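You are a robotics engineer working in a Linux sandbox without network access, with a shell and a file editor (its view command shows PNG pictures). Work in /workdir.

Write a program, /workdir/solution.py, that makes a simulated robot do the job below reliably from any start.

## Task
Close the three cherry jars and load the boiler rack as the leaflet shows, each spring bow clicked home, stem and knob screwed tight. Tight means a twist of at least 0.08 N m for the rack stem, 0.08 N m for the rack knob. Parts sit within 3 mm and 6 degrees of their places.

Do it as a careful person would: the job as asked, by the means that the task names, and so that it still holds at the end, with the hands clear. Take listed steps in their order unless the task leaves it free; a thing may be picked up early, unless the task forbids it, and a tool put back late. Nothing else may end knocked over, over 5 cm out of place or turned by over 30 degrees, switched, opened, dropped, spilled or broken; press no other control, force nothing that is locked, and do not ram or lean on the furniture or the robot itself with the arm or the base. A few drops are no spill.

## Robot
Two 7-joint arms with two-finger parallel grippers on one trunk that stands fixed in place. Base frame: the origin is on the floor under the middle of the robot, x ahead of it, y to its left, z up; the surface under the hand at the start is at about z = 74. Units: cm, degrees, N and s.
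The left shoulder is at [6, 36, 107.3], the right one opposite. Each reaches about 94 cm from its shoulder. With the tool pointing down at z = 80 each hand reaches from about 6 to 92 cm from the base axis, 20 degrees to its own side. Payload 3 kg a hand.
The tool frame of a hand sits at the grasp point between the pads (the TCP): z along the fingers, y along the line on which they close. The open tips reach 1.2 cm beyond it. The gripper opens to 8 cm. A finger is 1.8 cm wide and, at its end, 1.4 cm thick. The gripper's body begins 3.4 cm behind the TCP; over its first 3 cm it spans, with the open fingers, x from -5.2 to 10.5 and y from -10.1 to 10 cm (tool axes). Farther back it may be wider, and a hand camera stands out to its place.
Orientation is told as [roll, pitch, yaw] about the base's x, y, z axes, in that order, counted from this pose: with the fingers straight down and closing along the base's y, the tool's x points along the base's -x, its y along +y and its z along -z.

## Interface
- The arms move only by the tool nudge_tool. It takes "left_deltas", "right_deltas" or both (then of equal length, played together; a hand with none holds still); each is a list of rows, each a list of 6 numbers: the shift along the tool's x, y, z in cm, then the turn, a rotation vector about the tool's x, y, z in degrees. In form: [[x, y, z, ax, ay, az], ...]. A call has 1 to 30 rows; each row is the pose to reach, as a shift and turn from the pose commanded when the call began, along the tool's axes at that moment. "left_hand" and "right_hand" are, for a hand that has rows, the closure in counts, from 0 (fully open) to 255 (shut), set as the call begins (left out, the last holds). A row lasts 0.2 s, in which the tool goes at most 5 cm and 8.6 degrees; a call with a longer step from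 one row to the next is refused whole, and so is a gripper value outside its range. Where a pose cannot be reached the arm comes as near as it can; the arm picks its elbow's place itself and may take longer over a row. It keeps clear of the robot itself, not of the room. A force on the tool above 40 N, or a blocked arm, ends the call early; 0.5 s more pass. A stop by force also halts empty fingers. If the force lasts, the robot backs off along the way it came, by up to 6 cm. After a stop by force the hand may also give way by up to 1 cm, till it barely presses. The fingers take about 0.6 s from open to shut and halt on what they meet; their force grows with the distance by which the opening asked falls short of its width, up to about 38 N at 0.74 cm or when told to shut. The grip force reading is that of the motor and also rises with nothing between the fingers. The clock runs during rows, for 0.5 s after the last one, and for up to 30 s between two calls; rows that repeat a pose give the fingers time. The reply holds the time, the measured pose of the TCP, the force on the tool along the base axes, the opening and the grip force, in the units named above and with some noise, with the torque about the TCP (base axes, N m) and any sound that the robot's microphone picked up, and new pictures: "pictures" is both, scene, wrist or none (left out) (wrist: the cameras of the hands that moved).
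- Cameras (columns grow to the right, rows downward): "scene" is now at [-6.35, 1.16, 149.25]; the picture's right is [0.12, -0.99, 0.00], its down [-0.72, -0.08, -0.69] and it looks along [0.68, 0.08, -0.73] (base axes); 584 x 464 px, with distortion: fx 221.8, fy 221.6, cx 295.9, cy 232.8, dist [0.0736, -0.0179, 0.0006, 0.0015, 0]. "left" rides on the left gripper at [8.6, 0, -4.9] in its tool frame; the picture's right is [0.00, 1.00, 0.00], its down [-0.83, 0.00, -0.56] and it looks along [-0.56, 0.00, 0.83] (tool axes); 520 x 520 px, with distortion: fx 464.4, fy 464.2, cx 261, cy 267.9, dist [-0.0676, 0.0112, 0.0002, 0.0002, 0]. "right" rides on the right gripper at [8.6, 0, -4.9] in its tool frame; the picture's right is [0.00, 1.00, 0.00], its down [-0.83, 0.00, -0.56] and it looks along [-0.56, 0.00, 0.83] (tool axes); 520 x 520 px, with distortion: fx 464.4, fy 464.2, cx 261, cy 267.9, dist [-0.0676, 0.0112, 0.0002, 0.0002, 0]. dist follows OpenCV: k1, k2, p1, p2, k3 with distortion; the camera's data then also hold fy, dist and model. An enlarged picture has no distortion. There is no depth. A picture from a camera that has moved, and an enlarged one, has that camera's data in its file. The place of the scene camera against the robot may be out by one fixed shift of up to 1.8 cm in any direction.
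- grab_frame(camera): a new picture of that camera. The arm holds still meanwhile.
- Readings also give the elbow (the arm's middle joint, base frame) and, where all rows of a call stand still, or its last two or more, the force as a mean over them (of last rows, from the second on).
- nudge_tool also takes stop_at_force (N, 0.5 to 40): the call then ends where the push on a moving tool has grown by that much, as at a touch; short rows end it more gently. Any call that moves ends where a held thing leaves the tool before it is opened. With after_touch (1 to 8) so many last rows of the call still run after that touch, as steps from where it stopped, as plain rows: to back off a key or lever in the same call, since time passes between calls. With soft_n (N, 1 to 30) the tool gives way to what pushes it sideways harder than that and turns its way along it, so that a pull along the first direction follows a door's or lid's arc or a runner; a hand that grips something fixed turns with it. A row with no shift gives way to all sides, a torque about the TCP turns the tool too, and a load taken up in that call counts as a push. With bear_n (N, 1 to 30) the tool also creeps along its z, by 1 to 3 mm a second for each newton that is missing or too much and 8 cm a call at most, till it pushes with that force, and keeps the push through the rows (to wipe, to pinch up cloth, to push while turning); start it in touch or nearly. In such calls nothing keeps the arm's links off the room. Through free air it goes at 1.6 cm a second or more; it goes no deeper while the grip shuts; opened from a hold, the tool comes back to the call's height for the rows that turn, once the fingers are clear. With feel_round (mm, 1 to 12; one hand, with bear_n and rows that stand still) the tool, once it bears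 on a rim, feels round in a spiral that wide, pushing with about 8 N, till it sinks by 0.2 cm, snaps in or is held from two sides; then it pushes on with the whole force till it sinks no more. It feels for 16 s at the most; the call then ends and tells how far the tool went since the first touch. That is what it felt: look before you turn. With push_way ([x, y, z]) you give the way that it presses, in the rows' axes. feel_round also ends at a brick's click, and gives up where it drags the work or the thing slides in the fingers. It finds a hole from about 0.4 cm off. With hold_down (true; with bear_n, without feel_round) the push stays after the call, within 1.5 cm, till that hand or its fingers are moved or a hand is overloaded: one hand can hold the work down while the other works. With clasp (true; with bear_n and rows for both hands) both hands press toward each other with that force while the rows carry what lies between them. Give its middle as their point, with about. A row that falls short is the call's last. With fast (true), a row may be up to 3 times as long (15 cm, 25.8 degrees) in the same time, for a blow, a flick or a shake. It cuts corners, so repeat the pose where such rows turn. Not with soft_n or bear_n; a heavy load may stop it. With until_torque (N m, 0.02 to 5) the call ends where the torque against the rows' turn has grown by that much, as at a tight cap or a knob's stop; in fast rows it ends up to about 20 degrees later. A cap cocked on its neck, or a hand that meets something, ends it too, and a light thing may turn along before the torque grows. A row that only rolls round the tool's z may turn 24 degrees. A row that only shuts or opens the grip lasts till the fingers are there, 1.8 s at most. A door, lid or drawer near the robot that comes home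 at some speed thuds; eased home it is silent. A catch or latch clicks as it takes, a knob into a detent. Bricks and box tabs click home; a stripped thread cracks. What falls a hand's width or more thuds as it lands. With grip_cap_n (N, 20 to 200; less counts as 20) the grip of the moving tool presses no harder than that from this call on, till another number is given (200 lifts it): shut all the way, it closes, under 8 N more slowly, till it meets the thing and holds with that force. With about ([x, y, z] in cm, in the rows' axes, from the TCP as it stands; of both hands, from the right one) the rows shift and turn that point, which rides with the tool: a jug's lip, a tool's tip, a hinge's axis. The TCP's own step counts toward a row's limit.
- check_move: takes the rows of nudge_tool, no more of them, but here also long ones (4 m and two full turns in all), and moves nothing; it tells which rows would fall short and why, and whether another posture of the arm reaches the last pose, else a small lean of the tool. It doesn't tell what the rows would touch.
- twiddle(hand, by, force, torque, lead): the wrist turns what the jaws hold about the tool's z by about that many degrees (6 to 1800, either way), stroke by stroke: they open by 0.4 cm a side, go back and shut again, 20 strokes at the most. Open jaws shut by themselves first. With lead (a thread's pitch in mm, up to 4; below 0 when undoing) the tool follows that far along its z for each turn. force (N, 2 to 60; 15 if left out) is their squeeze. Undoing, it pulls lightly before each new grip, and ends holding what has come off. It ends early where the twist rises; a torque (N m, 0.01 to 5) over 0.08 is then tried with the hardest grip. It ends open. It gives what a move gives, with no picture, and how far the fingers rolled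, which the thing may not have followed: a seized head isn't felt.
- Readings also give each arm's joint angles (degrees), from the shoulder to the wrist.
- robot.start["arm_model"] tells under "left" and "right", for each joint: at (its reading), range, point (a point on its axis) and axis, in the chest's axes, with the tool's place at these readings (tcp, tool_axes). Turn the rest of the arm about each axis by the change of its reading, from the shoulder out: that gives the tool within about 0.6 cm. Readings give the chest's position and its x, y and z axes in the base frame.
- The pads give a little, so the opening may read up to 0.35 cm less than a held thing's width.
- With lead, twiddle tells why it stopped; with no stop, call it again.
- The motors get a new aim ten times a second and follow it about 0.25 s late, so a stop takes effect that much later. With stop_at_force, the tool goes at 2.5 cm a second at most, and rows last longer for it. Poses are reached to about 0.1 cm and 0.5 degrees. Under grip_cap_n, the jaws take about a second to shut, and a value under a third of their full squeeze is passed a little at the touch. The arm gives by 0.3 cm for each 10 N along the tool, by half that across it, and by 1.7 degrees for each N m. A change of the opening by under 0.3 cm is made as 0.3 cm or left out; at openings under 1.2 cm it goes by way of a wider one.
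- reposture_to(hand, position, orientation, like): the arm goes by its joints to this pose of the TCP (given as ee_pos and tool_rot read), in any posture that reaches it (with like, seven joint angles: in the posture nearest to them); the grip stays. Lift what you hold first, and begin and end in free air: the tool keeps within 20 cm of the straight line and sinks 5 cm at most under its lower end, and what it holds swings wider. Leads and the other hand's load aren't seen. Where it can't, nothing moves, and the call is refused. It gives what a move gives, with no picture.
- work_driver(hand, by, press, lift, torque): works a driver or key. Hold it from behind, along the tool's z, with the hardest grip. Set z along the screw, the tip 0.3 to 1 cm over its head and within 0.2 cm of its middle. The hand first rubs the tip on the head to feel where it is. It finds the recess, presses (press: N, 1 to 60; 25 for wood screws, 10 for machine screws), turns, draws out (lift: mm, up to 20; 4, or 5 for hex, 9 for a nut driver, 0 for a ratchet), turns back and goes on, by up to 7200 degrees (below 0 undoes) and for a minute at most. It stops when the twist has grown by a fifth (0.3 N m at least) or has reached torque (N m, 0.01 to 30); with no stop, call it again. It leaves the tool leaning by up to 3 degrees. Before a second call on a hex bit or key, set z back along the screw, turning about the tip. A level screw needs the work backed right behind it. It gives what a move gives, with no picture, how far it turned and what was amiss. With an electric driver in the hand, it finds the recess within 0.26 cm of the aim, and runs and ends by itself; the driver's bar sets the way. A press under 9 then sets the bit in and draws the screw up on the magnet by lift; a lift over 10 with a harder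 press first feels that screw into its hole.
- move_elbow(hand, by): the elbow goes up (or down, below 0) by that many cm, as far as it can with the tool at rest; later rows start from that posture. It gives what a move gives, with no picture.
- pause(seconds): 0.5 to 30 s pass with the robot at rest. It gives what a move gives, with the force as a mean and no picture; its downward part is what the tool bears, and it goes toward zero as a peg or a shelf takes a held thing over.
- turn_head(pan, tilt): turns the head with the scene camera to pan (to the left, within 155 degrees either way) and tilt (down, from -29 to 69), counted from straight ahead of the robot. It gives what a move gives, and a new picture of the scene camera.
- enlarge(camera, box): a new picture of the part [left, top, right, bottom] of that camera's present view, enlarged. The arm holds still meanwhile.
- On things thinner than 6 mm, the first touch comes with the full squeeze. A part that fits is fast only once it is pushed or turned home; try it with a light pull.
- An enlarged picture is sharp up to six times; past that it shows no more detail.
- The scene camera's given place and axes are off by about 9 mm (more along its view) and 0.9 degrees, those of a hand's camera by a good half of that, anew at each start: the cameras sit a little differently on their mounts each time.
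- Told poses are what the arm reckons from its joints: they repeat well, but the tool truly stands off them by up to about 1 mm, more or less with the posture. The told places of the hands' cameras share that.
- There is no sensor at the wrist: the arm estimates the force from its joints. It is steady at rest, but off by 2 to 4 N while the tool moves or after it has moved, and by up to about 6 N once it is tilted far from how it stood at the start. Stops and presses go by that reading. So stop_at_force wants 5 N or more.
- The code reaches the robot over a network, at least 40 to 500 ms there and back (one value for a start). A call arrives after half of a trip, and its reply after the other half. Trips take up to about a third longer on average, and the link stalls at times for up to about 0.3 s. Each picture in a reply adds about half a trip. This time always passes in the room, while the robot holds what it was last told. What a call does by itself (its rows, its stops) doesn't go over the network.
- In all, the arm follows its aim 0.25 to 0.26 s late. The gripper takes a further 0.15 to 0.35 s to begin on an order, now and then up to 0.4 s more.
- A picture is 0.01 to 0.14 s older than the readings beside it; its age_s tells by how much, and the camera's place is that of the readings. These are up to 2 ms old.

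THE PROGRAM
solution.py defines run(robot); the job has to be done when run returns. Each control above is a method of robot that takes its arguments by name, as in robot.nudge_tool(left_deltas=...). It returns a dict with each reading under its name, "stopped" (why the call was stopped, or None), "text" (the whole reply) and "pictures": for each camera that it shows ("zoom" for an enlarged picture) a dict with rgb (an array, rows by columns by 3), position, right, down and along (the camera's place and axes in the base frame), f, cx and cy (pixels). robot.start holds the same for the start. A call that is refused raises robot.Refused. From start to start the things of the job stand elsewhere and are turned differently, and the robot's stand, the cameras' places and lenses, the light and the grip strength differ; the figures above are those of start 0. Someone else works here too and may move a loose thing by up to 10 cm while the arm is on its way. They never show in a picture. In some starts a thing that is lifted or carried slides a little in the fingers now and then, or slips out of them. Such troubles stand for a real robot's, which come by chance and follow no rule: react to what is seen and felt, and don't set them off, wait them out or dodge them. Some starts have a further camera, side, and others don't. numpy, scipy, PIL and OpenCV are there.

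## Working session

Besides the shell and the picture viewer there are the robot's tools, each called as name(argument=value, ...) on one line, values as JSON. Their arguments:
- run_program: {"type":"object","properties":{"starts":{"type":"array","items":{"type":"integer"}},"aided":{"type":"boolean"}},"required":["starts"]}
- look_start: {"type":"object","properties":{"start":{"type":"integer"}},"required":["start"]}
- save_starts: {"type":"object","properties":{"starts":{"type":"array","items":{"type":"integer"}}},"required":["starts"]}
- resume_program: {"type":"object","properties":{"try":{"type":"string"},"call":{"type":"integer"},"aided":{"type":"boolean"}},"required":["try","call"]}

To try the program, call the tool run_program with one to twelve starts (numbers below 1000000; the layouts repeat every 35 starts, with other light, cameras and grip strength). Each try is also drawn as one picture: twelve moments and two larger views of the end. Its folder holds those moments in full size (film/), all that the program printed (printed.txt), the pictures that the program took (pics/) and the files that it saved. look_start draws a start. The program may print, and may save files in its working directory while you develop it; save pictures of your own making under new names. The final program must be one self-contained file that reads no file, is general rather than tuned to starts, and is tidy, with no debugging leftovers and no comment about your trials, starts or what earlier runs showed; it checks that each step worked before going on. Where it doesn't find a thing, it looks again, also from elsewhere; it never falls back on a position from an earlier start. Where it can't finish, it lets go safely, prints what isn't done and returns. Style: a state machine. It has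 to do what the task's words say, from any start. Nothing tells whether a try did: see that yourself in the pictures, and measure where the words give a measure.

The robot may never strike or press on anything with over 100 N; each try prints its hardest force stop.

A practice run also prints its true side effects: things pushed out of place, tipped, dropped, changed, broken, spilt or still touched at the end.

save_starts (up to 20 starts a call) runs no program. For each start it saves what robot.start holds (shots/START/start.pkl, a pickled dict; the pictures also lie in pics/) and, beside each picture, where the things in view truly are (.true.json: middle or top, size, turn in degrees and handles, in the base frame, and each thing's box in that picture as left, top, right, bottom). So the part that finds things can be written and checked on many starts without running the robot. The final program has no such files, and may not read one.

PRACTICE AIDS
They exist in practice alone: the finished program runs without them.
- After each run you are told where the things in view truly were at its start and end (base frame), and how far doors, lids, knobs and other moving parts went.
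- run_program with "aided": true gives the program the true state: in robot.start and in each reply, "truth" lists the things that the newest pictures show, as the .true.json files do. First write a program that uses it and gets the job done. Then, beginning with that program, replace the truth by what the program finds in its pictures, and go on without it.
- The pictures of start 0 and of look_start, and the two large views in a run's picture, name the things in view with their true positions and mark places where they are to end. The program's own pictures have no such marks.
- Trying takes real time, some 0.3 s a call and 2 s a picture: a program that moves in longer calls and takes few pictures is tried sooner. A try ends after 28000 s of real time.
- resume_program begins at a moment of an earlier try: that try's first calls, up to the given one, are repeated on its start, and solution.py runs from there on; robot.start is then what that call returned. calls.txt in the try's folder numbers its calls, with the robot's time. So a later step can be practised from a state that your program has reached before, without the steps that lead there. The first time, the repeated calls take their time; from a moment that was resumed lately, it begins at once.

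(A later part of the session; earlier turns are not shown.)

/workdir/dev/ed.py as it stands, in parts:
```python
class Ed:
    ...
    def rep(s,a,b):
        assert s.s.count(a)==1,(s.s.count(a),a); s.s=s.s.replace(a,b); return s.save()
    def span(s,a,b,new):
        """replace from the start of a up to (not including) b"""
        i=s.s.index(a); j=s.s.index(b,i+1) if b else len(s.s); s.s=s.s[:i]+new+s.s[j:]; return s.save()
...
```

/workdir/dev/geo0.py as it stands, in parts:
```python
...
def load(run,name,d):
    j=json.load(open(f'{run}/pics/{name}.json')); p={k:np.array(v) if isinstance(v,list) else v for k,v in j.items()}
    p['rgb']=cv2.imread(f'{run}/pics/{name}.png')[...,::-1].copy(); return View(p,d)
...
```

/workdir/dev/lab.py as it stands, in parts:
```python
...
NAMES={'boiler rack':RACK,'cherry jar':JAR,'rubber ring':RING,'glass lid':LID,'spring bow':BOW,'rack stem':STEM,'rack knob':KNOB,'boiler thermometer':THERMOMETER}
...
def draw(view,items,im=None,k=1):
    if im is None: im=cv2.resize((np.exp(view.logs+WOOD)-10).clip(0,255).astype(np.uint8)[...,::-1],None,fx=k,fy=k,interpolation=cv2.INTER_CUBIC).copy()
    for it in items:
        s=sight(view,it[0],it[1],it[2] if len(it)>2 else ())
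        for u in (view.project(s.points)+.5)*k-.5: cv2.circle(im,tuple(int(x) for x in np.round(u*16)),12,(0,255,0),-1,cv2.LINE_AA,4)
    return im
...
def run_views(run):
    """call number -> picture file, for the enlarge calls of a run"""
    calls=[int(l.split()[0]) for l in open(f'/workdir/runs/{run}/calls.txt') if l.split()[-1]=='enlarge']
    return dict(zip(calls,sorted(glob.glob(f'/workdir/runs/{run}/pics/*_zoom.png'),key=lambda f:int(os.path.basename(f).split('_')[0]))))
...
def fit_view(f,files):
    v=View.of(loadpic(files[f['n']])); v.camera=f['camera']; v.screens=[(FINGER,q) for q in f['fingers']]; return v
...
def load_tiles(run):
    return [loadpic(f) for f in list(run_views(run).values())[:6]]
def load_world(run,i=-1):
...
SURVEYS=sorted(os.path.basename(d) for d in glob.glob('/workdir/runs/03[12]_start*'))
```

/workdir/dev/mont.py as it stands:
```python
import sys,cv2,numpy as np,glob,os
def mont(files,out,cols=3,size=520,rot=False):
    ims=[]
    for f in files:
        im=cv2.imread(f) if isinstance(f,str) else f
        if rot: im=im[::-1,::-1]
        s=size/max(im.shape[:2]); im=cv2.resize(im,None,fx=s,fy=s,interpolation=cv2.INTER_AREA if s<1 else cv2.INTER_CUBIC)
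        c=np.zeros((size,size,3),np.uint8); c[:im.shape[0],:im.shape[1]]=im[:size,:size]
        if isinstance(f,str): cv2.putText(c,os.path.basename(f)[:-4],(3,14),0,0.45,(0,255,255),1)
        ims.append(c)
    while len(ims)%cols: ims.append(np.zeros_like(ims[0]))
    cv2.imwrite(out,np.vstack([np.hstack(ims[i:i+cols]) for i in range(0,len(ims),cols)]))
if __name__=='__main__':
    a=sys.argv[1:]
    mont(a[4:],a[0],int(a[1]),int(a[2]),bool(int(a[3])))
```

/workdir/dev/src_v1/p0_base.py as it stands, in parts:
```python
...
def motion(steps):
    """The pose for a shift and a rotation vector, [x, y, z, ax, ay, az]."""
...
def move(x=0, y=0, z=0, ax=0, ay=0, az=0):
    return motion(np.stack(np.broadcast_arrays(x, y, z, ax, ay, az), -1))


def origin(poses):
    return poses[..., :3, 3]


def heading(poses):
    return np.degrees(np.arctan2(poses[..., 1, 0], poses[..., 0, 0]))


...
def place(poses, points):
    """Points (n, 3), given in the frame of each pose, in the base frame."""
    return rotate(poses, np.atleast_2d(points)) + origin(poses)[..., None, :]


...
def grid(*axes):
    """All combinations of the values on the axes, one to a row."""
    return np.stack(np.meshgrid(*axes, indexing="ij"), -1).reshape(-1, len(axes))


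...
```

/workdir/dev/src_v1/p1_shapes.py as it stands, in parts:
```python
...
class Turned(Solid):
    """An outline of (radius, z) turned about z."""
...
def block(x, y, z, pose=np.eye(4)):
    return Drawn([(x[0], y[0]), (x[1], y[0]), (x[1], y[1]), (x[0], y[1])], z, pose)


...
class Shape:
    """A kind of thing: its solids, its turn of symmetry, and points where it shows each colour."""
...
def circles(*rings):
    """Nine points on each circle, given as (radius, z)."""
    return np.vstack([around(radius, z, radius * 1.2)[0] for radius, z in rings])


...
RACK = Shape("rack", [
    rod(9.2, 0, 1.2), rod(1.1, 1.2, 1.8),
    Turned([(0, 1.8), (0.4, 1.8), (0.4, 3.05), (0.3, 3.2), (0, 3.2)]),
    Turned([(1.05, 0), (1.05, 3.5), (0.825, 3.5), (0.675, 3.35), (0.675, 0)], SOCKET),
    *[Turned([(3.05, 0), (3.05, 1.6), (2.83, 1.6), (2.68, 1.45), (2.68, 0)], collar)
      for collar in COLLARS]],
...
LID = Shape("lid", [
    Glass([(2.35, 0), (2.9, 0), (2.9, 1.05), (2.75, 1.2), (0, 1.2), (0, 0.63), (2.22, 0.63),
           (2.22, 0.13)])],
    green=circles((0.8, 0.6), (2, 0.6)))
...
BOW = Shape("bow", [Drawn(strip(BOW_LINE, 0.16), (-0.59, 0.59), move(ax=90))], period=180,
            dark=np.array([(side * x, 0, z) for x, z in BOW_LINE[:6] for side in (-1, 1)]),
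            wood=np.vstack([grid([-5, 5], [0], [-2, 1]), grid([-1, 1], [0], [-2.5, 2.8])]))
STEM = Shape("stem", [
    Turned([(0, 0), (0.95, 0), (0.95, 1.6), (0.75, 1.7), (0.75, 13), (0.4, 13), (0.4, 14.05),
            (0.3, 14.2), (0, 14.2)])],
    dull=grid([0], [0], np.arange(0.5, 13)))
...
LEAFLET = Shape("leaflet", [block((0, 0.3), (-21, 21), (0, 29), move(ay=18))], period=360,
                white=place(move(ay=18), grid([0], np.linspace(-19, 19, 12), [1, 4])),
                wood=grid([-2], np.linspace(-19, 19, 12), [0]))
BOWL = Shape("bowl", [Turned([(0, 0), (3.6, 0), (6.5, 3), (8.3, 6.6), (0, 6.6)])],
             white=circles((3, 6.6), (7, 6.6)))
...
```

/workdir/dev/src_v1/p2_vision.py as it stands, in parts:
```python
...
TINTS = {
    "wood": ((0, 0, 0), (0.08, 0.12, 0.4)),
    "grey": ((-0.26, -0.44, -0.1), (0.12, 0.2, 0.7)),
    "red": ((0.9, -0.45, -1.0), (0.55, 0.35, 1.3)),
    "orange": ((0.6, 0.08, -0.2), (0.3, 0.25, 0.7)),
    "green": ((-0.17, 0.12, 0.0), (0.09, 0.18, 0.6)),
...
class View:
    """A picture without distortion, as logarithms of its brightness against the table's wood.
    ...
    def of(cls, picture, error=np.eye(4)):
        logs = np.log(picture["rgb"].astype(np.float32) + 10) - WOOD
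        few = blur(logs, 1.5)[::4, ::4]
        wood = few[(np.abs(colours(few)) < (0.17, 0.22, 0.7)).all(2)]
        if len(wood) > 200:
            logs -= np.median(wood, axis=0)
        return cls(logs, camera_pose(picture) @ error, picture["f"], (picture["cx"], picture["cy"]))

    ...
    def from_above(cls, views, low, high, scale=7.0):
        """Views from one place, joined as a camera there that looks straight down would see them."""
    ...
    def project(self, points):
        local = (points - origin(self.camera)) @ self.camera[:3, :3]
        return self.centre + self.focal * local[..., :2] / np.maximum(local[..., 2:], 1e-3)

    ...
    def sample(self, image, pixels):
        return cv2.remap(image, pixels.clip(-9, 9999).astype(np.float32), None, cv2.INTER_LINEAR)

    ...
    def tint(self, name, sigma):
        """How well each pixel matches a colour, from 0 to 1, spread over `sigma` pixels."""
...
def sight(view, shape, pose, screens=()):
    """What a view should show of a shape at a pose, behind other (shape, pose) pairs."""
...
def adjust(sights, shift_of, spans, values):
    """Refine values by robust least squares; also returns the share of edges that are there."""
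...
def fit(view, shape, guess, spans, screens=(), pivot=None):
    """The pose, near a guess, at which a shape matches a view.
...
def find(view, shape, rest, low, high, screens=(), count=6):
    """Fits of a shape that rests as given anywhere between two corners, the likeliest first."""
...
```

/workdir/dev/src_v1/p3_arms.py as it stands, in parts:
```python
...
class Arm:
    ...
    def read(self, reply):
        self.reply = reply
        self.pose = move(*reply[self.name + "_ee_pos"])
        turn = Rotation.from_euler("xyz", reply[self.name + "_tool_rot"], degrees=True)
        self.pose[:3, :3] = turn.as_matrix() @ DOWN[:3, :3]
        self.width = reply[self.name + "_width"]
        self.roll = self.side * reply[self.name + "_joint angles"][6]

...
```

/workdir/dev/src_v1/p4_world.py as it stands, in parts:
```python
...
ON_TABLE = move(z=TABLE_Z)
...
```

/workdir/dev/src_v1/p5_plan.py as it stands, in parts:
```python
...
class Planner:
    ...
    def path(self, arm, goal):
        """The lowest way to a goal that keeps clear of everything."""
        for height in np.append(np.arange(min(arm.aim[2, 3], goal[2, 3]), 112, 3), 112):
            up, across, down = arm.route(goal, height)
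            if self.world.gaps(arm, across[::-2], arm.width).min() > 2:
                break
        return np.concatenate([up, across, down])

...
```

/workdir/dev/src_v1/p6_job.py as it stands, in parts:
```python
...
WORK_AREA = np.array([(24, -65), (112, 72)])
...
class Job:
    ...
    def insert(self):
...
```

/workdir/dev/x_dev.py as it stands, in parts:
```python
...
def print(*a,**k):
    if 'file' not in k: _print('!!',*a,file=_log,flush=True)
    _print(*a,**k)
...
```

View /tmp/a.png

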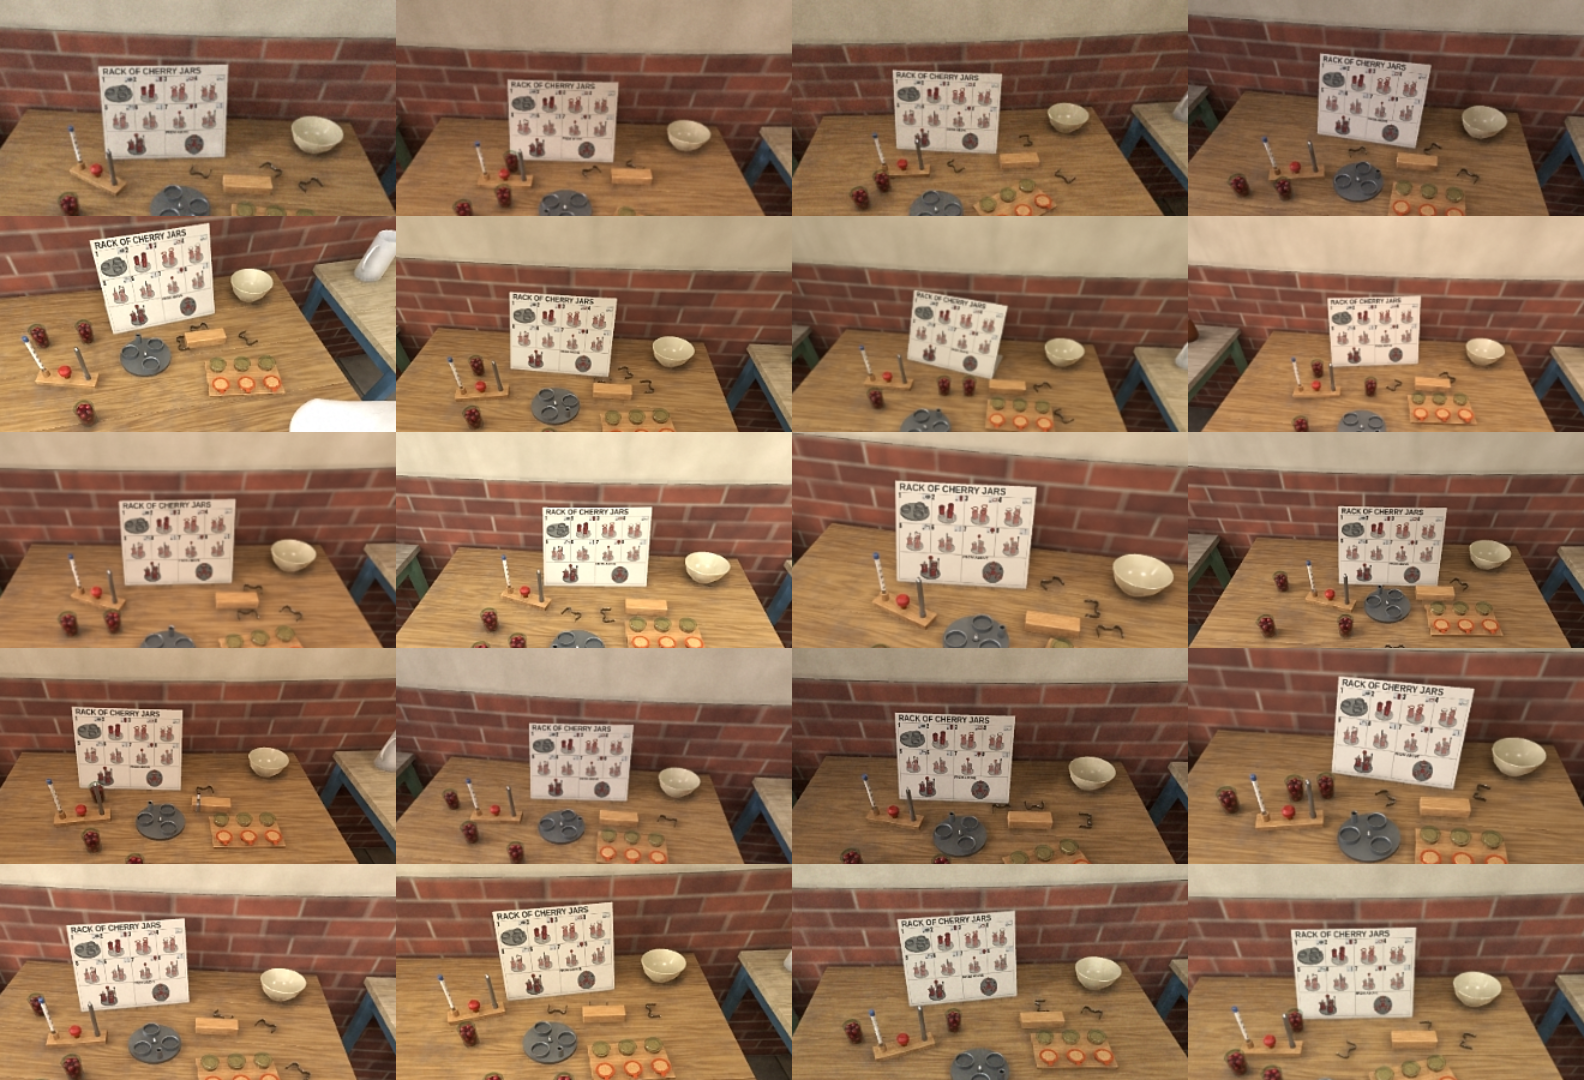

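```bash
cd /workdir; cat > /tmp/a.py <<'E'
exec(open('/workdir/dev/lab.py').read())
ims=[]
TINTS['cream']=((-0.17,-0.2,0.4),(0.12,0.2,0.5))
BOWL.spots={'cream':circles((3, 6.6), (7, 6.6))}
for run in SURVEYS:
    tiles=[View.of(p) for p in load_tiles(run)]
    V=View.from_above(tiles, WORK_AREA[0] - [4, 10], WORK_AREA[1] + [38, 13])
    f=find(V,BOWL,ON_TABLE,(70,-70),(115,-25),count=2)[0]
    V.tint('wood',1); c=V.sample(V.maps['colours'],V.project(place(f.pose,circles((3,6.6),(6,6.6))))[None])[0]
    LEAFLET.period=60
    g=find(V,LEAFLET,ON_TABLE,*WORK_AREA,count=3)
    c2=V.sample(V.maps['colours'],V.project(place(g[0].pose,LEAFLET.spots['white']))[None])[0]
    print(run,'bowl',origin(f.pose)[:2],'%.2f %.2f'%(f.support,f.colour),np.median(c,0),'| leaflet',origin(g[0].pose)[:2],round(heading(g[0].pose)),['%.2f %.2f'%(h.support,h.colour) for h in g],np.median(c2,0))
    im=draw(V,[(BOWL,f.pose),(LEAFLET,g[0].pose)]); ims.append(cv2.resize(np.rot90(im[100:,380:]).copy(),None,fx=.5,fy=.5,interpolation=cv2.INTER_AREA))
cv2.imwrite('/tmp/a.png',np.vstack([np.hstack(ims[i:i+4]) for i in range(0,20,4)]))
E
python3 /tmp/a.py
```

```text
031_start35 bowl [ 90.35 -40.64] 0.58 0.89 [-0.16 -0.17  0.66] | leaflet [83.02 -0.43] 6 ['0.41 0.32', '0.40 0.30', '0.44 0.25'] [-0.2  -0.29  0.5 ]
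031_start36 bowl [ 98.98 -42.92] 0.60 0.93 [-0.17 -0.16  0.67] | leaflet [86.58  8.8 ] 0 ['0.47 0.63', '0.34 0.70', '0.36 0.34'] [-0.21 -0.3   0.55]
031_start37 bowl [100.96 -49.37] 0.41 0.97 [-0.18 -0.17  0.65] | leaflet [86.54  4.25] -7 ['0.62 0.79', '0.33 0.60', '0.28 0.64'] [-0.2  -0.31  0.53]
031_start38 bowl [ 90.47 -29.8 ] 0.59 0.93 [-0.16 -0.14  0.65] | leaflet [77.29 16.29] -2 ['0.46 0.83', '0.40 0.29', '0.37 0.19'] [-0.22 -0.31  0.61]
031_start39 bowl [ 91.77 -52.39] 0.56 0.85 [-0.18 -0.22  0.75] | leaflet [ 82.15 -14.53] 6 ['0.60 0.67', '0.46 0.62', '0.34 0.37'] [-0.21 -0.31  0.59]
031_start40 bowl [ 93.73 -30.9 ] 0.65 0.90 [-0.17 -0.17  0.7 ] | leaflet [82.77 15.69] -1 ['0.64 0.63', '0.43 0.64', '0.39 0.58'] [-0.22 -0.3   0.58]
031_start41 bowl [102.33 -31.39] 0.49 0.95 [-0.17 -0.16  0.63] | leaflet [91.76 20.36] -15 ['0.54 0.76', '0.42 0.57', '0.34 0.59'] [-0.2  -0.31  0.51]
031_start42 bowl [108.3  -44.42] 0.39 0.93 [-0.17 -0.2   0.67] | leaflet [98.18  7.65] 10 ['0.75 0.83', '0.54 0.62', '0.35 0.69'] [-0.19 -0.3   0.46]
031_start43 bowl [100.23 -48.5 ] 0.55 0.89 [-0.17 -0.17  0.7 ] | leaflet [88.38 -2.55] 1 ['0.47 0.83', '0.37 0.78', '0.30 0.67'] [-0.2  -0.27  0.48]
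031_start44 bowl [105.17 -43.13] 0.48 0.90 [-0.18 -0.2   0.69] | leaflet [95.45  0.32] 4 ['0.59 0.82', '0.54 0.61', '0.33 0.60'] [-0.21 -0.31  0.46]
032_start45 bowl [ 90.43 -31.8 ] 0.58 0.97 [-0.15 -0.19  0.65] | leaflet [82.16 22.65] 7 ['0.49 0.51', '0.33 0.42', '0.28 0.50'] [-0.19 -0.3   0.47]
032_start46 bowl [104.35 -48.11] 0.45 0.95 [-0.17 -0.16  0.61] | leaflet [86.09 -3.29] 1 ['0.53 0.72', '0.32 0.61', '0.31 0.60'] [-0.21 -0.29  0.53]
032_start47 bowl [ 99.72 -44.64] 0.54 0.97 [-0.17 -0.18  0.66] | leaflet [90.17 14.11] -4 ['0.70 0.63', '0.38 0.58', '0.33 0.56'] [-0.21 -0.3   0.54]
032_start48 bowl [100.92 -28.93] 0.51 0.91 [-0.16 -0.17  0.69] | leaflet [88.88 12.88] 6 ['0.49 0.83', '0.38 0.82', '0.36 0.68'] [-0.19 -0.3   0.5 ]
032_start49 bowl [ 92.05 -41.92] 0.56 0.83 [-0.17 -0.15  0.69] | leaflet [79.84 21.56] 0 ['0.39 0.53', '0.30 0.61', '0.53 0.00'] [-0.2  -0.29  0.65]
032_start50 bowl [ 98.49 -43.15] 0.34 0.94 [-0.16 -0.17  0.65] | leaflet [88.12 -0.52] -8 ['0.63 0.83', '0.40 0.58', '0.31 0.86'] [-0.21 -0.31  0.58]
032_start51 bowl [100.66 -29.6 ] 0.61 0.94 [-0.16 -0.19  0.64] | leaflet [87.69 26.16] 14 ['0.37 0.74', '0.38 0.42', '0.29 0.66'] [-0.19 -0.3   0.48]
032_start52 bowl [ 95.42 -37.37] 0.61 0.87 [-0.16 -0.17  0.69] | leaflet [84.82  1.14] 8 ['0.53 0.82', '0.39 0.66', '0.38 0.58'] [-0.2  -0.3   0.46]
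032_start53 bowl [102.24 -53.93] 0.58 0.83 [-0.19 -0.22  0.75] | leaflet [92.41 -2.05] 7 ['0.63 0.83', '0.51 0.62', '0.33 0.72'] [-0.2  -0.3   0.51]
032_start54 bowl [ 86.9  -38.01] 0.58 0.93 [-0.16 -0.19  0.68] | leaflet [77.38  4.03] 4 ['0.47 0.76', '0.44 0.52', '0.40 0.59'] [-0.2  -0.3   0.53]
```

View /tmp/a.png

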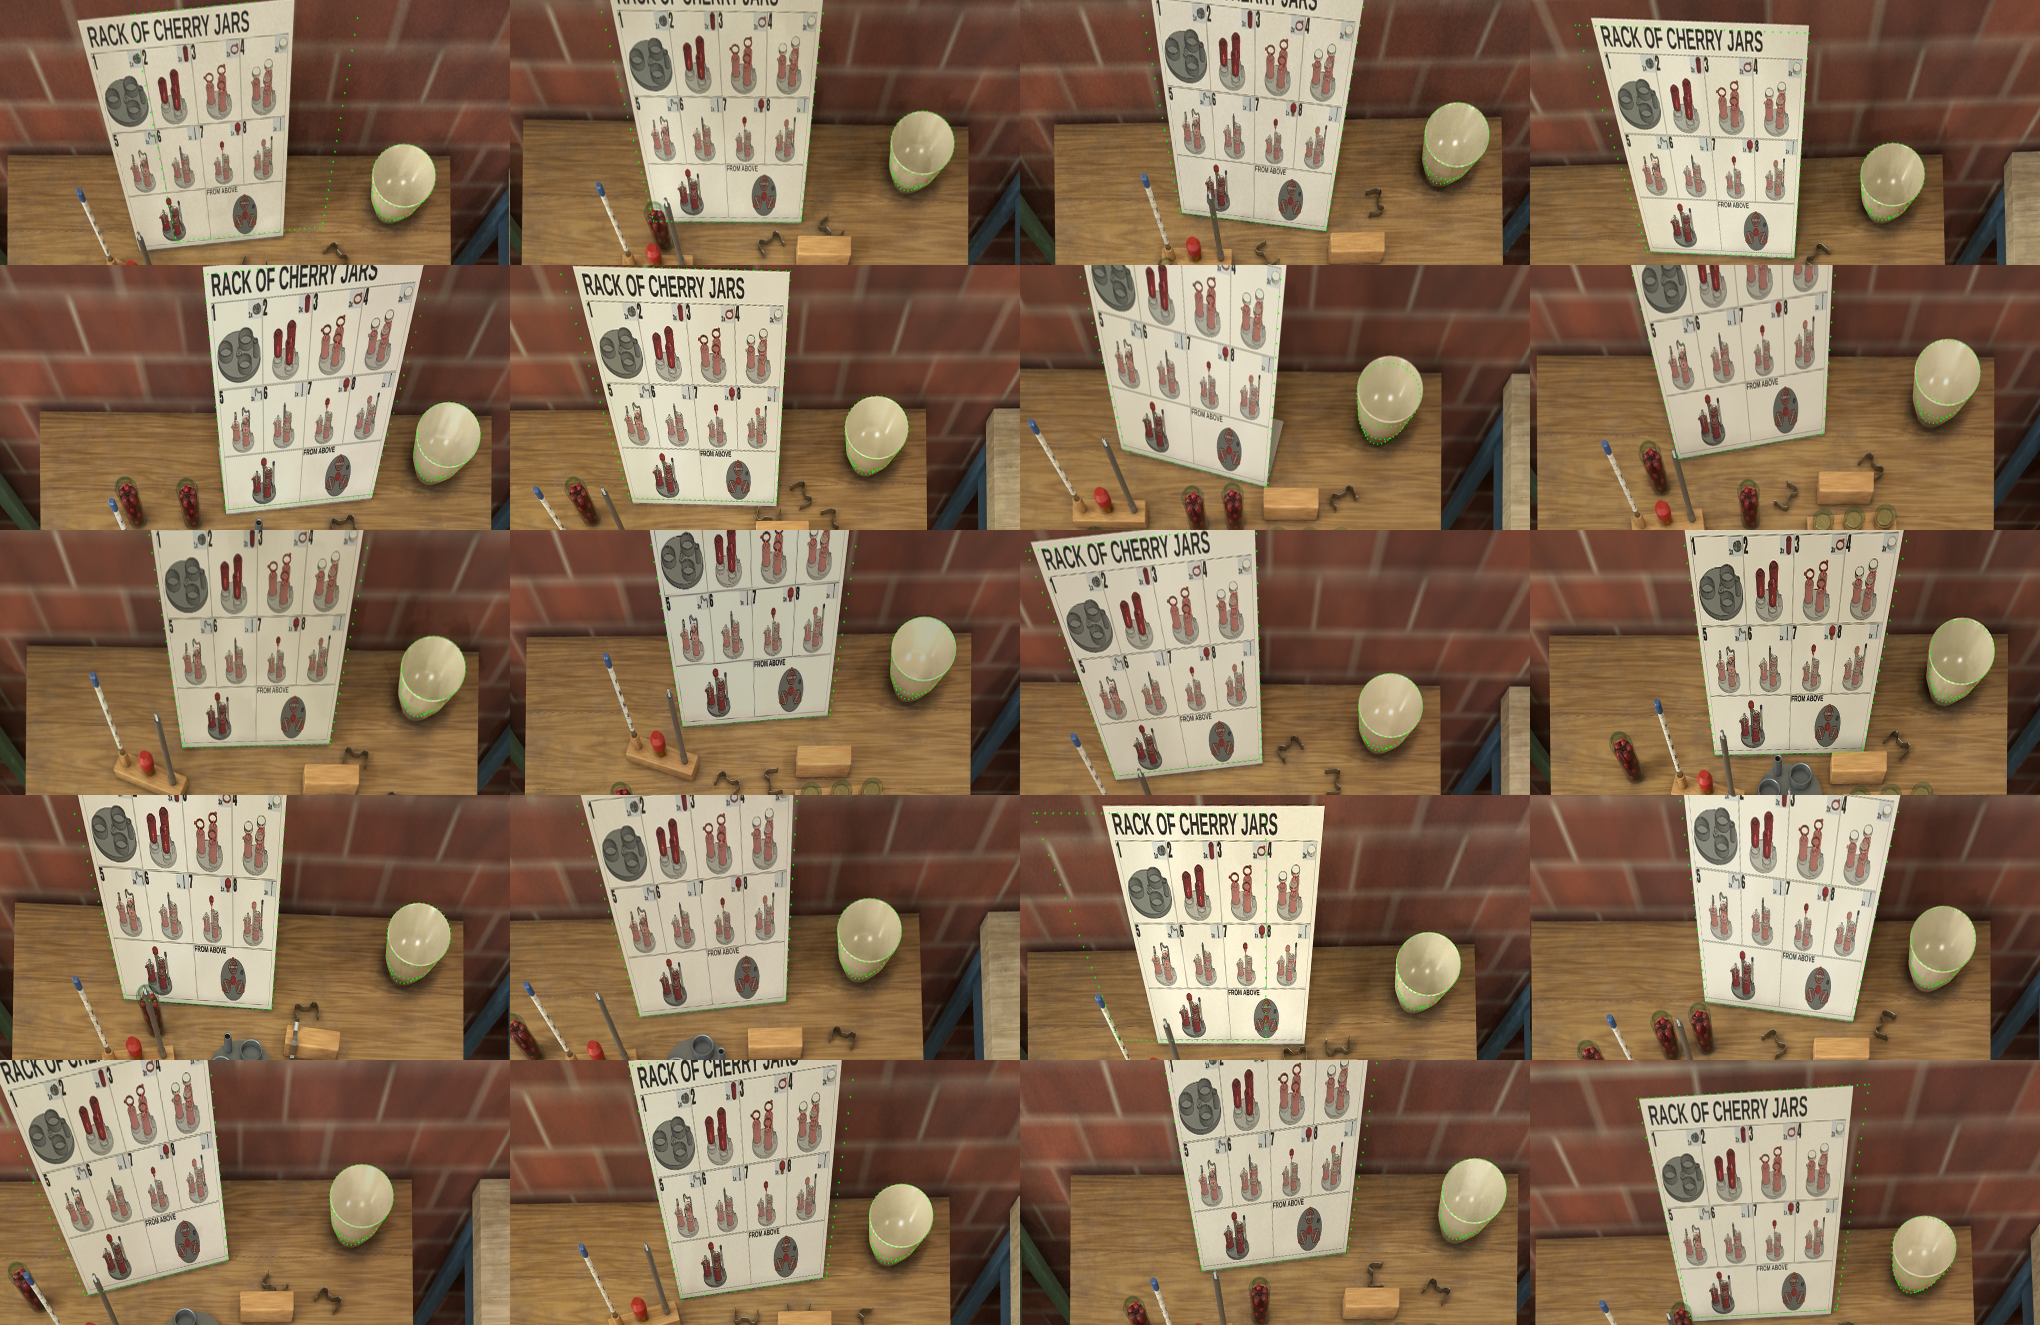

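```bash
cd /workdir; cat > /tmp/a.py <<'E'
exec(open('/workdir/dev/lab.py').read())
for d in sorted(glob.glob('runs/03*')):
    seen=set()
    for f in pickle.load(open(d+'/fits.pkl','rb')):
        for t in f.get('truth') or []:
            if t['name'] not in NAMES and t['name'] not in seen:
                seen.add(t['name'])
                if t['name'] not in('lid holder','stem holder'): print(d[5:],{k:v for k,v in t.items() if k!='box'})
E
python3 /tmp/a.py | cut -c1-220 | head -40
```

```text
030_start2 {'name': 'stone bowl', 'centre': [102.0, -52.0, 77.6], 'size': [17.0, 16.2, 7.2], 'yaw': -90.0, 'tilt': 0, 'foot_top_z': [74.0, 81.2]}
030_start2 {'name': 'bow holder', 'centre': [78.5, -27.0, 75.8], 'size': [15.0, 5.4, 3.6], 'yaw': -90.0, 'tilt': 0, 'foot_top_z': [74.0, 77.6]}
030_start2 {'name': 'leaflet', 'centre': [97.6, 0.5, 87.3], 'size': [42.0, 19.3, 26.5], 'yaw': -98.0, 'tilt': 0, 'foot_top_z': [74.0, 100.5]}
```

```bash
cd /workdir; grep -h -o '"name": "leaflet"[^}]*' -r shots/*/pics/*.json | head -3; python3 - <<'E'
import json,glob
S={}
for f in glob.glob('shots/*/pics/*.true.json'):
    for t in json.load(open(f))['things']:
        if t['name'] in('leaflet','stone bowl','bow holder'): S[(f.split('/')[1],t['name'])]=(t['centre'],t['size'],t['yaw'])
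for k in sorted(S): print(k,S[k])
E
cat > /tmp/a.py <<'E'
exec(open('/workdir/dev/lab.py').read())
ims=[]
for run in ['031_start40','031_start41','031_start39','032_start54','031_start38','032_start52']:
    F=pickle.load(open(f'runs/{run}/fits.pkl','rb')); files=run_views(run)
    f=[f for f in F if f.get('shape')=='leaflet'][-1]; v=fit_view(f,files)
    ims.append(draw(v,[(LEAFLET,f['pose'])],k=1)); print(run,f['support'],origin(f['pose']),heading(f['pose']))
cv2.imwrite('/tmp/a.png',np.vstack([np.hstack(ims[:3]),np.hstack(ims[3:])]))
E
python3 /tmp/a.py
```

```text
Traceback (most recent call last):
  File "/tmp/a.py", line 5, in <module>
    f=[f for f in F if f.get('shape')=='leaflet'][-1]; v=fit_view(f,files)
      ~~~~~~~~~~~~~~~~~~~~~~~~~~~~~~~~~~~~~~~~~~~^^^^
IndexError: list index out of range
```

View /tmp/a.png

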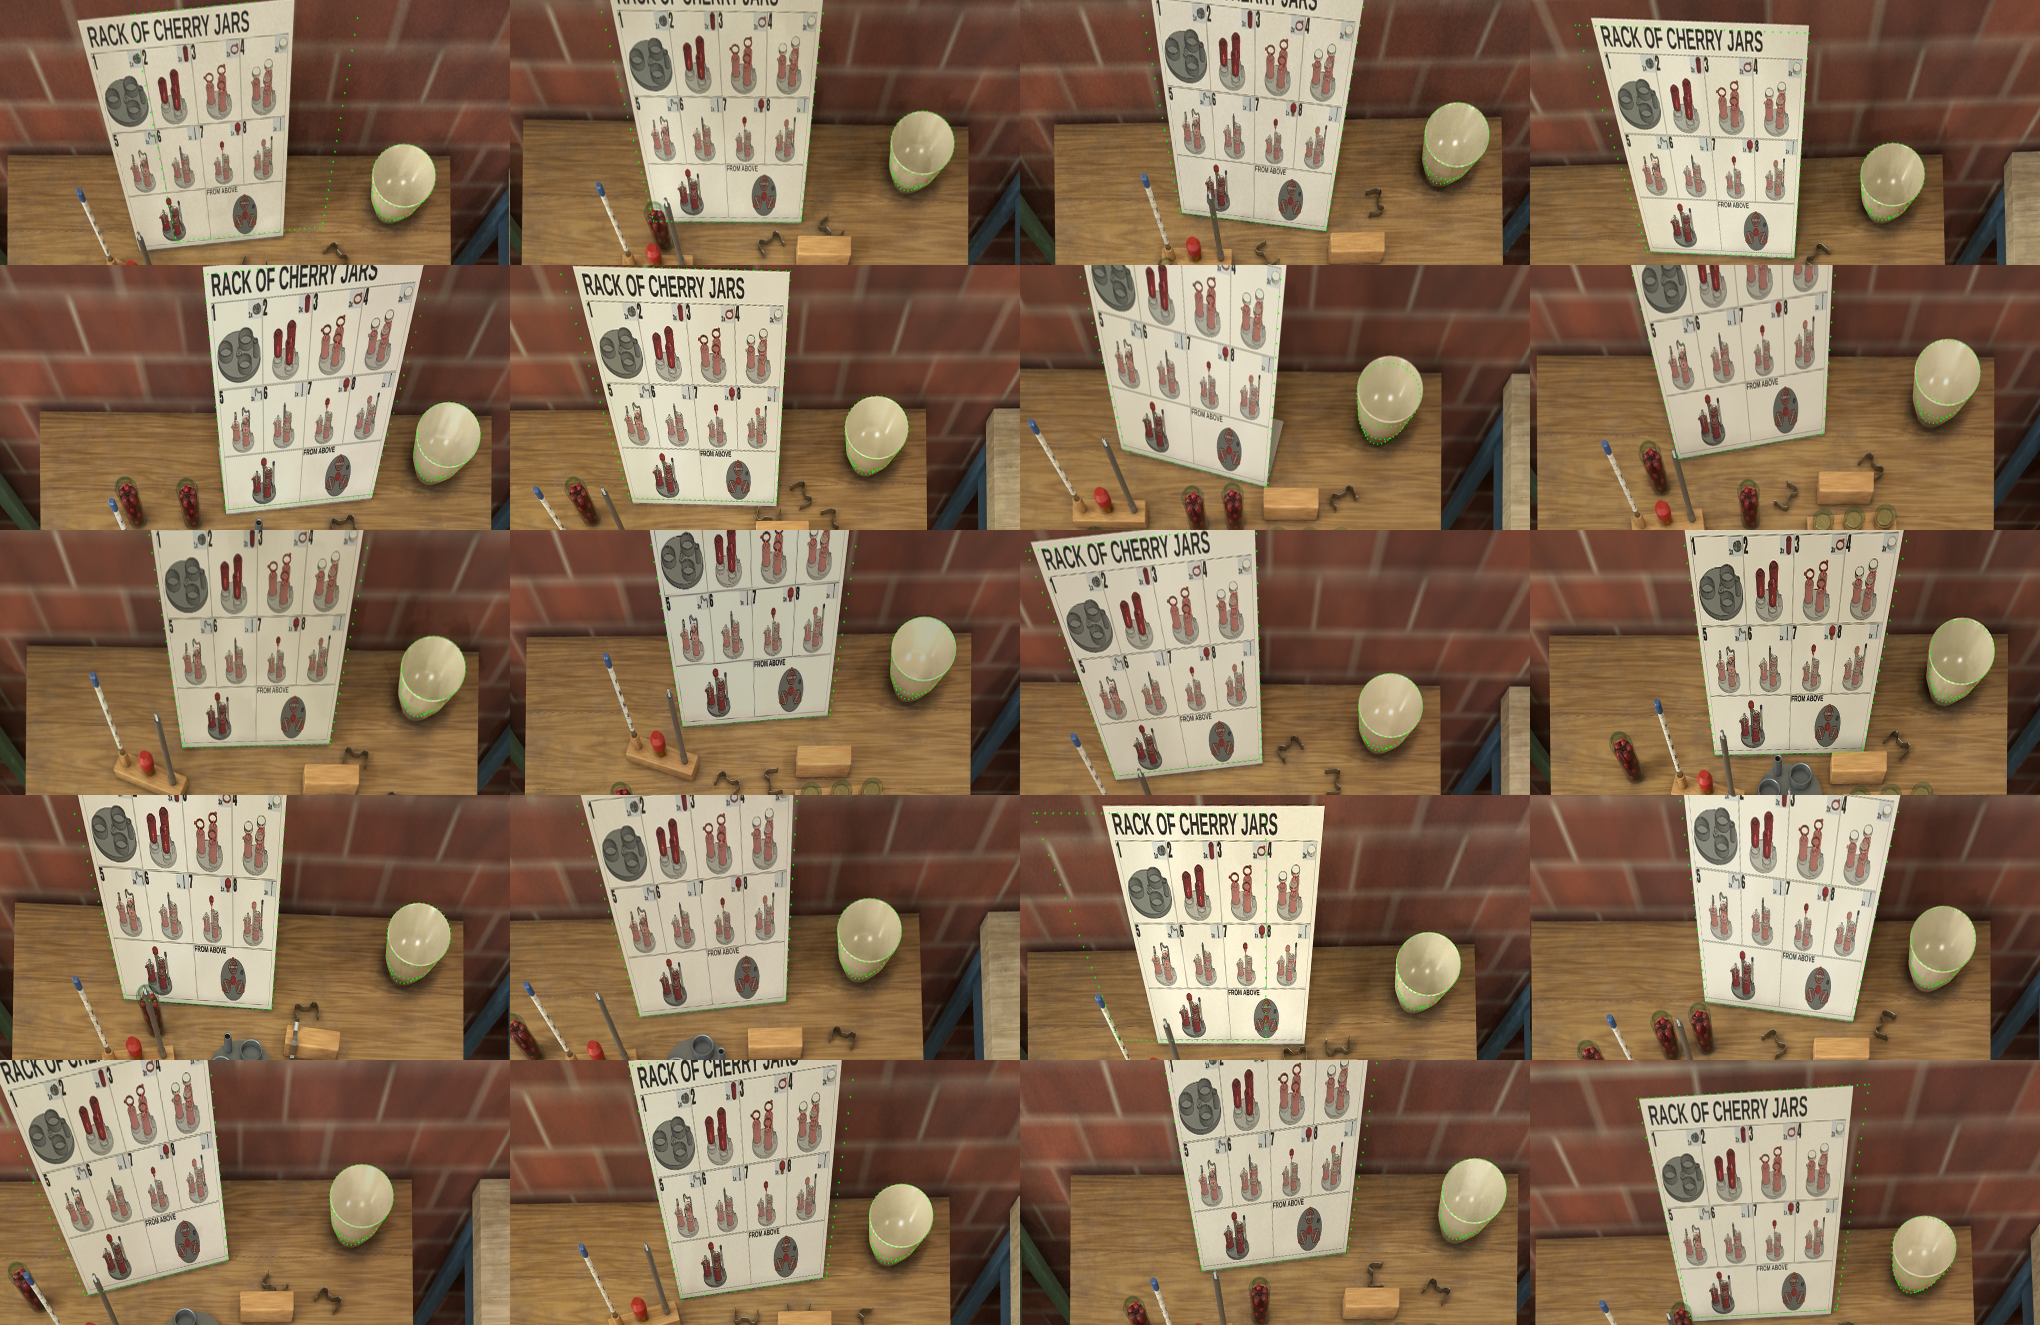

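```bash
cd /workdir; cat > /tmp/a.py <<'E'
exec(open('/workdir/dev/lab.py').read())
def scene_err(views,items):
    V=View.from_above(views,(20,-75),(135,85)); cam=views[0].camera; P=[];U=[]
    for sh,p in items:
        if sh in (LID,STEM): continue
        f=fit(V,sh,p,[4.5,4.5,0,0,0,4]); c=(sh.low+sh.high)/2 if sh is not RACK else [0,0,1.2]
        if f.support>.4: P.append(place(p,c)[0]); U.append(V.project(place(f.pose,c))[0])
    sh_of=lambda x,v=None: cam@inv(motion(x))@inv(cam)
    x=least_squares(lambda x:np.r_[(V.project(place(sh_of(x),np.array(P)))-U).ravel(),x/2],np.zeros(6),loss='soft_l1').x
    for k in range(2):
        S=[sight(v,sh,sh_of(x)@p) for v in views for sh,p in items]; S=[s for s in S if len(s.points)>10]; back=inv(sh_of(x))
        x,sup=adjust(S,lambda t,v:sh_of(t)@back,np.array([6,6,6,4,4,4.]),x)
    return x
out={}
for run in SURVEYS:
    W,_=load_world(run); tl=load_tiles(run)
    items=[(t.shape,t.pose) for t in W.things if t.doubt<.2 and t.shape not in(BOWL,LEAFLET,BOW,RACK)]
    if not items: continue
    x=scene_err([View.of(p) for p in tl],items); out[run]=x
    V=View.from_above([View.of(p,motion(x)) for p in tl], WORK_AREA[0] - [4, 10], WORK_AREA[1] + [38, 13])
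    def mk(w): return Shape("leaflet", [block((0, 0.1), (-w/2, w/2), (0, 28.2*w/42), move(ay=20))], period=60,
                white=place(move(ay=20), grid([0], np.linspace(-18, 18, 12), [1, 4])),
                wood=np.vstack([grid([-2], np.linspace(-19, 19, 6), [0]),grid([-1,1,3],[-23.5,23.5],[0])]))
    g=find(V,mk(41),ON_TABLE,*WORK_AREA,count=2)[0]
    r=[fit(V,mk(w),g.pose,[2,3,0,0,0,3]) for w in (39,40,41,42,43)]; b=max(r,key=lambda f:f.support)
    print(run,x,origin(b.pose)[:2],round(heading(b.pose)),'col %.2f'%g.colour,np.array([f.support for f in r]))
pickle.dump(out,open('dev/scene_errors.pkl','wb'))
E
python3 /tmp/a.py
```

```text
031_start35 [-0.22 -0.19 -1.99  0.3   0.25 -0.02] [81.86 10.27] 6 col 0.76 [0.42 0.46 0.58 0.46 0.42]
031_start36 [-1.53 -0.8  -0.72  0.35 -0.01 -0.53] [88.98 10.12] 0 col 0.59 [0.44 0.53 0.62 0.66 0.55]
031_start37 [ 1.67 -1.03 -0.4   0.18  0.13  0.56] [88.81  1.74] -8 col 0.73 [0.52 0.61 0.72 0.77 0.71]
031_start38 [ 0.67  0.02 -0.72  0.75  0.36  0.92] [79.78 13.48] -4 col 0.80 [0.51 0.56 0.53 0.53 0.5 ]
031_start39 [-1.45 -0.67 -0.97 -0.25  0.48 -0.25] [ 81.49 -13.36] 7 col 0.76 [0.49 0.65 0.72 0.53 0.54]
031_start40 [-0.63 -1.27 -0.98  0.41  0.4   0.22] [84.99 15.88] -2 col 0.82 [0.52 0.62 0.57 0.54 0.67]
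031_start41 [ 0.41  0.18  0.14 -0.26  0.16 -0.26] [90.46 19.37] -14 col 0.67 [0.47 0.54 0.6  0.63 0.58]
031_start42 [-1.97 -0.3   0.31 -0.18  0.22 -0.05] [97.73  9.08] 10 col 0.83 [0.72 0.72 0.78 0.82 0.71]
031_start43 [-0.37 -1.21  0.97  0.09 -0.38 -0.39] [90.38 -0.78] 2 col 0.79 [0.54 0.62 0.7  0.66 0.59]
031_start44 [-0.22 -0.77 -0.66  0.28 -0.6   0.13] [97.68  2.34] 4 col 0.69 [0.64 0.65 0.71 0.75 0.64]
032_start45 [-0.02 -0.48  0.28  0.29  0.12 -0.23] [82.2  22.15] 7 col 0.77 [0.48 0.5  0.52 0.51 0.5 ]
032_start46 [-1.07 -0.21 -0.08 -0.46  0.36  0.14] [86.19 -2.99] 1 col 0.57 [0.4  0.56 0.5  0.59 0.53]
032_start48 [-0.08 -0.41  0.56  0.42  1.14  0.91] [91.12 10.33] 5 col 0.83 [0.57 0.62 0.65 0.68 0.56]
032_start49 [-1.3   0.74 -0.54  0.74  0.38  0.64] [81.42  9.83] -1 col 0.76 [0.51 0.61 0.59 0.5  0.46]
032_start50 [-0.98 -0.25  0.58 -0.26  0.27  0.16] [87.41  0.03] -8 col 0.77 [0.46 0.55 0.64 0.7  0.62]
032_start51 [ 0.99 -0.02 -1.76  0.33  0.29  0.2 ] [89.71 24.32] 14 col 0.78 [0.5  0.51 0.5  0.65 0.52]
032_start52 [-1.13 -0.32 -1.73  0.38 -0.17  0.46] [87.13  3.14] 8 col 0.82 [0.5  0.54 0.65 0.71 0.65]
032_start53 [-0.83 -0.1  -1.65 -0.04 -0.64 -0.13] [92.83  1.03] 7 col 0.83 [0.7  0.72 0.79 0.76 0.68]
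032_start54 [ 1.2  -1.07 -0.14  1.25  0.54  1.03] [88.49 -4.38] 34 col 0.59 [0.23 0.25 0.28 0.25 0.19]
```

```bash
cd /workdir; python3 - <<'E'
import sys; sys.path.insert(0,'/workdir/dev'); from ed import Ed
Ed('p1').span('STAND = Shape("bow stand"','# The hand in the tool','''STAND = Shape("bow stand", [block((-7.5, 7.5), (-2.7, 2.7), (0, 3.5))], period=180,
              pale=grid(np.arange(-6.5, 7, 2.6), [-1.3, 1.3], [3.5]))
PAGE = move(ay=20)
LEAFLET = Shape("leaflet", [block((0, 0.1), (-21, 21), (0, 28.2), PAGE)], period=60,
                white=place(PAGE, np.vstack([grid([0], np.linspace(-19, 19, 12), [1.5]),
                                             grid([0], [-19.5, 19.5], [3, 5, 7, 9])])),
                dim=place(PAGE, np.vstack([grid([0], np.linspace(-19, 19, 12), [-2]),
                                           grid([0], [-23, 23], [1, 3, 5, 7, 9, 11])])))
BOWL = Shape("bowl", [Turned([(0, 0), (3.6, 0), (6.5, 3), (8.3, 7), (0, 7)])],
             cream=circles((3, 7), (7, 7)))

''')
Ed('p2').rep('''    "white": (''','''    "dim": ((0.15, -0.1, -0.3), (0.35, 0.4, 0.6)),
    "cream": ((-0.17, -0.18, 0.65), (0.08, 0.12, 0.4)),
    "white": (''')
E
cat dev/ed.py; cat > /tmp/a.py <<'E'
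exec(open('/workdir/dev/lab.py').read())
X=pickle.load(open('dev/scene_errors.pkl','rb'))
for run in SURVEYS:
    tl=load_tiles(run)
    V=View.from_above([View.of(p) for p in tl], WORK_AREA[0] - [4, 10], WORK_AREA[1] + [38, 13])
    g=find(V,LEAFLET,ON_TABLE,*WORK_AREA,count=4); b=find(V,BOWL,ON_TABLE,*WORK_AREA,[(LEAFLET,g[0].pose)],count=4)
    print(run,origin(g[0].pose)[:2],round(heading(g[0].pose)),['%.2f %.2f'%(h.support,h.colour) for h in g[:3]],origin(b[0].pose)[:2],['%.2f %.2f'%(h.support,h.colour) for h in b[:2]])
E
python3 /tmp/a.py
```

```text
class Ed:
    def __init__(s,n):
        import glob; s.p=glob.glob(f'/workdir/dev/src/{n}*.py')[0] if '/' not in n else n; s.s=open(s.p).read()
    def rep(s,a,b):
        assert s.s.count(a)==1,(s.s.count(a),a); s.s=s.s.replace(a,b); return s.save()
    def span(s,a,b,new):
        """replace from the start of a up to (not including) b"""
        i=s.s.index(a); j=s.s.index(b,i+1) if b else len(s.s); s.s=s.s[:i]+new+s.s[j:]; return s.save()
    def save(s): open(s.p,'w').write(s.s); return s
031_start35 [81.63 11.07] -1 ['0.37 0.71', '0.35 0.45', '0.36 0.42'] [ 89.69 -40.36] ['0.85 0.98', '0.24 0.86']
031_start36 [86.56  8.76] 0 ['0.56 0.65', '0.38 0.50', '0.43 0.39'] [ 98.28 -42.64] ['0.82 0.99', '0.22 0.80']
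031_start37 [86.51  4.25] -7 ['0.66 0.79', '0.40 0.66', '0.39 0.30'] [100.14 -48.92] ['0.67 1.00', '0.27 0.81']
031_start38 [77.12 16.34] -2 ['0.50 0.75', '0.55 0.38', '0.34 0.43'] [ 89.73 -29.52] ['0.81 0.95', '0.26 0.82']
031_start39 [ 80.97 -14.7 ] 6 ['0.49 0.78', '0.42 0.38', '0.31 0.48'] [ 90.64 -51.92] ['0.67 0.94', '0.26 0.79']
031_start40 [82.84 15.65] -1 ['0.52 0.73', '0.40 0.50', '0.34 0.37'] [ 93.09 -30.73] ['0.88 0.99', '0.22 0.79']
031_start41 [91.63 19.99] -15 ['0.62 0.75', '0.43 0.38', '0.43 0.29'] [102.34 -31.39] ['0.51 1.00', '0.24 0.78']
031_start42 [98.15  7.65] 10 ['0.83 0.77', '0.59 0.29', '0.29 0.56'] [106.91 -43.63] ['0.51 1.00', '0.16 0.77']
031_start43 [88.35 -2.46] 1 ['0.60 0.83', '0.49 0.68', '0.49 0.45'] [ 98.95 -47.89] ['0.59 0.99', '0.24 0.84']
031_start44 [95.43  0.31] 4 ['0.67 0.70', '0.36 0.61', '0.46 0.32'] [104.45 -42.87] ['0.69 0.88', '0.23 0.73']
032_start45 [80.83 22.54] 7 ['0.48 0.77', '0.38 0.42', '0.29 0.57'] [ 89.65 -31.61] ['0.70 0.99', '0.28 0.78']
032_start46 [86.07 -3.27] 1 ['0.63 0.71', '0.37 0.43', '0.36 0.47'] [103.18 -47.33] ['0.56 0.99', '0.28 0.87']
032_start47 [90.15 14.11] -4 ['0.76 0.71', '0.48 0.39', '0.44 0.43'] [ 98.99 -44.33] ['0.76 1.00', '0.25 0.75']
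032_start48 [88.85 12.88] 6 ['0.60 0.82', '0.43 0.44', '0.32 0.60'] [100.1  -28.78] ['0.64 0.99', '0.24 0.85']
032_start49 [78.87 10.77] 0 ['0.44 0.80', '0.54 0.35', '0.33 0.43'] [ 91.33 -41.47] ['0.72 0.96', '0.25 0.83']
032_start50 [88.09 -0.54] -8 ['0.72 0.79', '0.43 0.40', '0.41 0.40'] [ 98.23 -42.95] ['0.45 0.98', '0.26 0.87']
032_start51 [87.67 26.13] 14 ['0.47 0.73', '0.41 0.49', '0.45 0.41'] [ 99.95 -29.42] ['0.87 0.98', '0.23 0.78']
032_start52 [84.79  1.19] 8 ['0.57 0.71', '0.42 0.39', '0.39 0.41'] [ 94.74 -37.13] ['0.87 0.97', '0.25 0.79']
032_start53 [92.39 -2.04] 7 ['0.72 0.73', '0.41 0.64', '0.42 0.40'] [101.1  -53.35] ['0.66 0.96', '0.19 0.83']
032_start54 [78.83  4.67] 3 ['0.42 0.64', '0.35 0.53', '0.32 0.37'] [ 86.82 -38.  ] ['0.72 0.99', '0.24 0.79']
```

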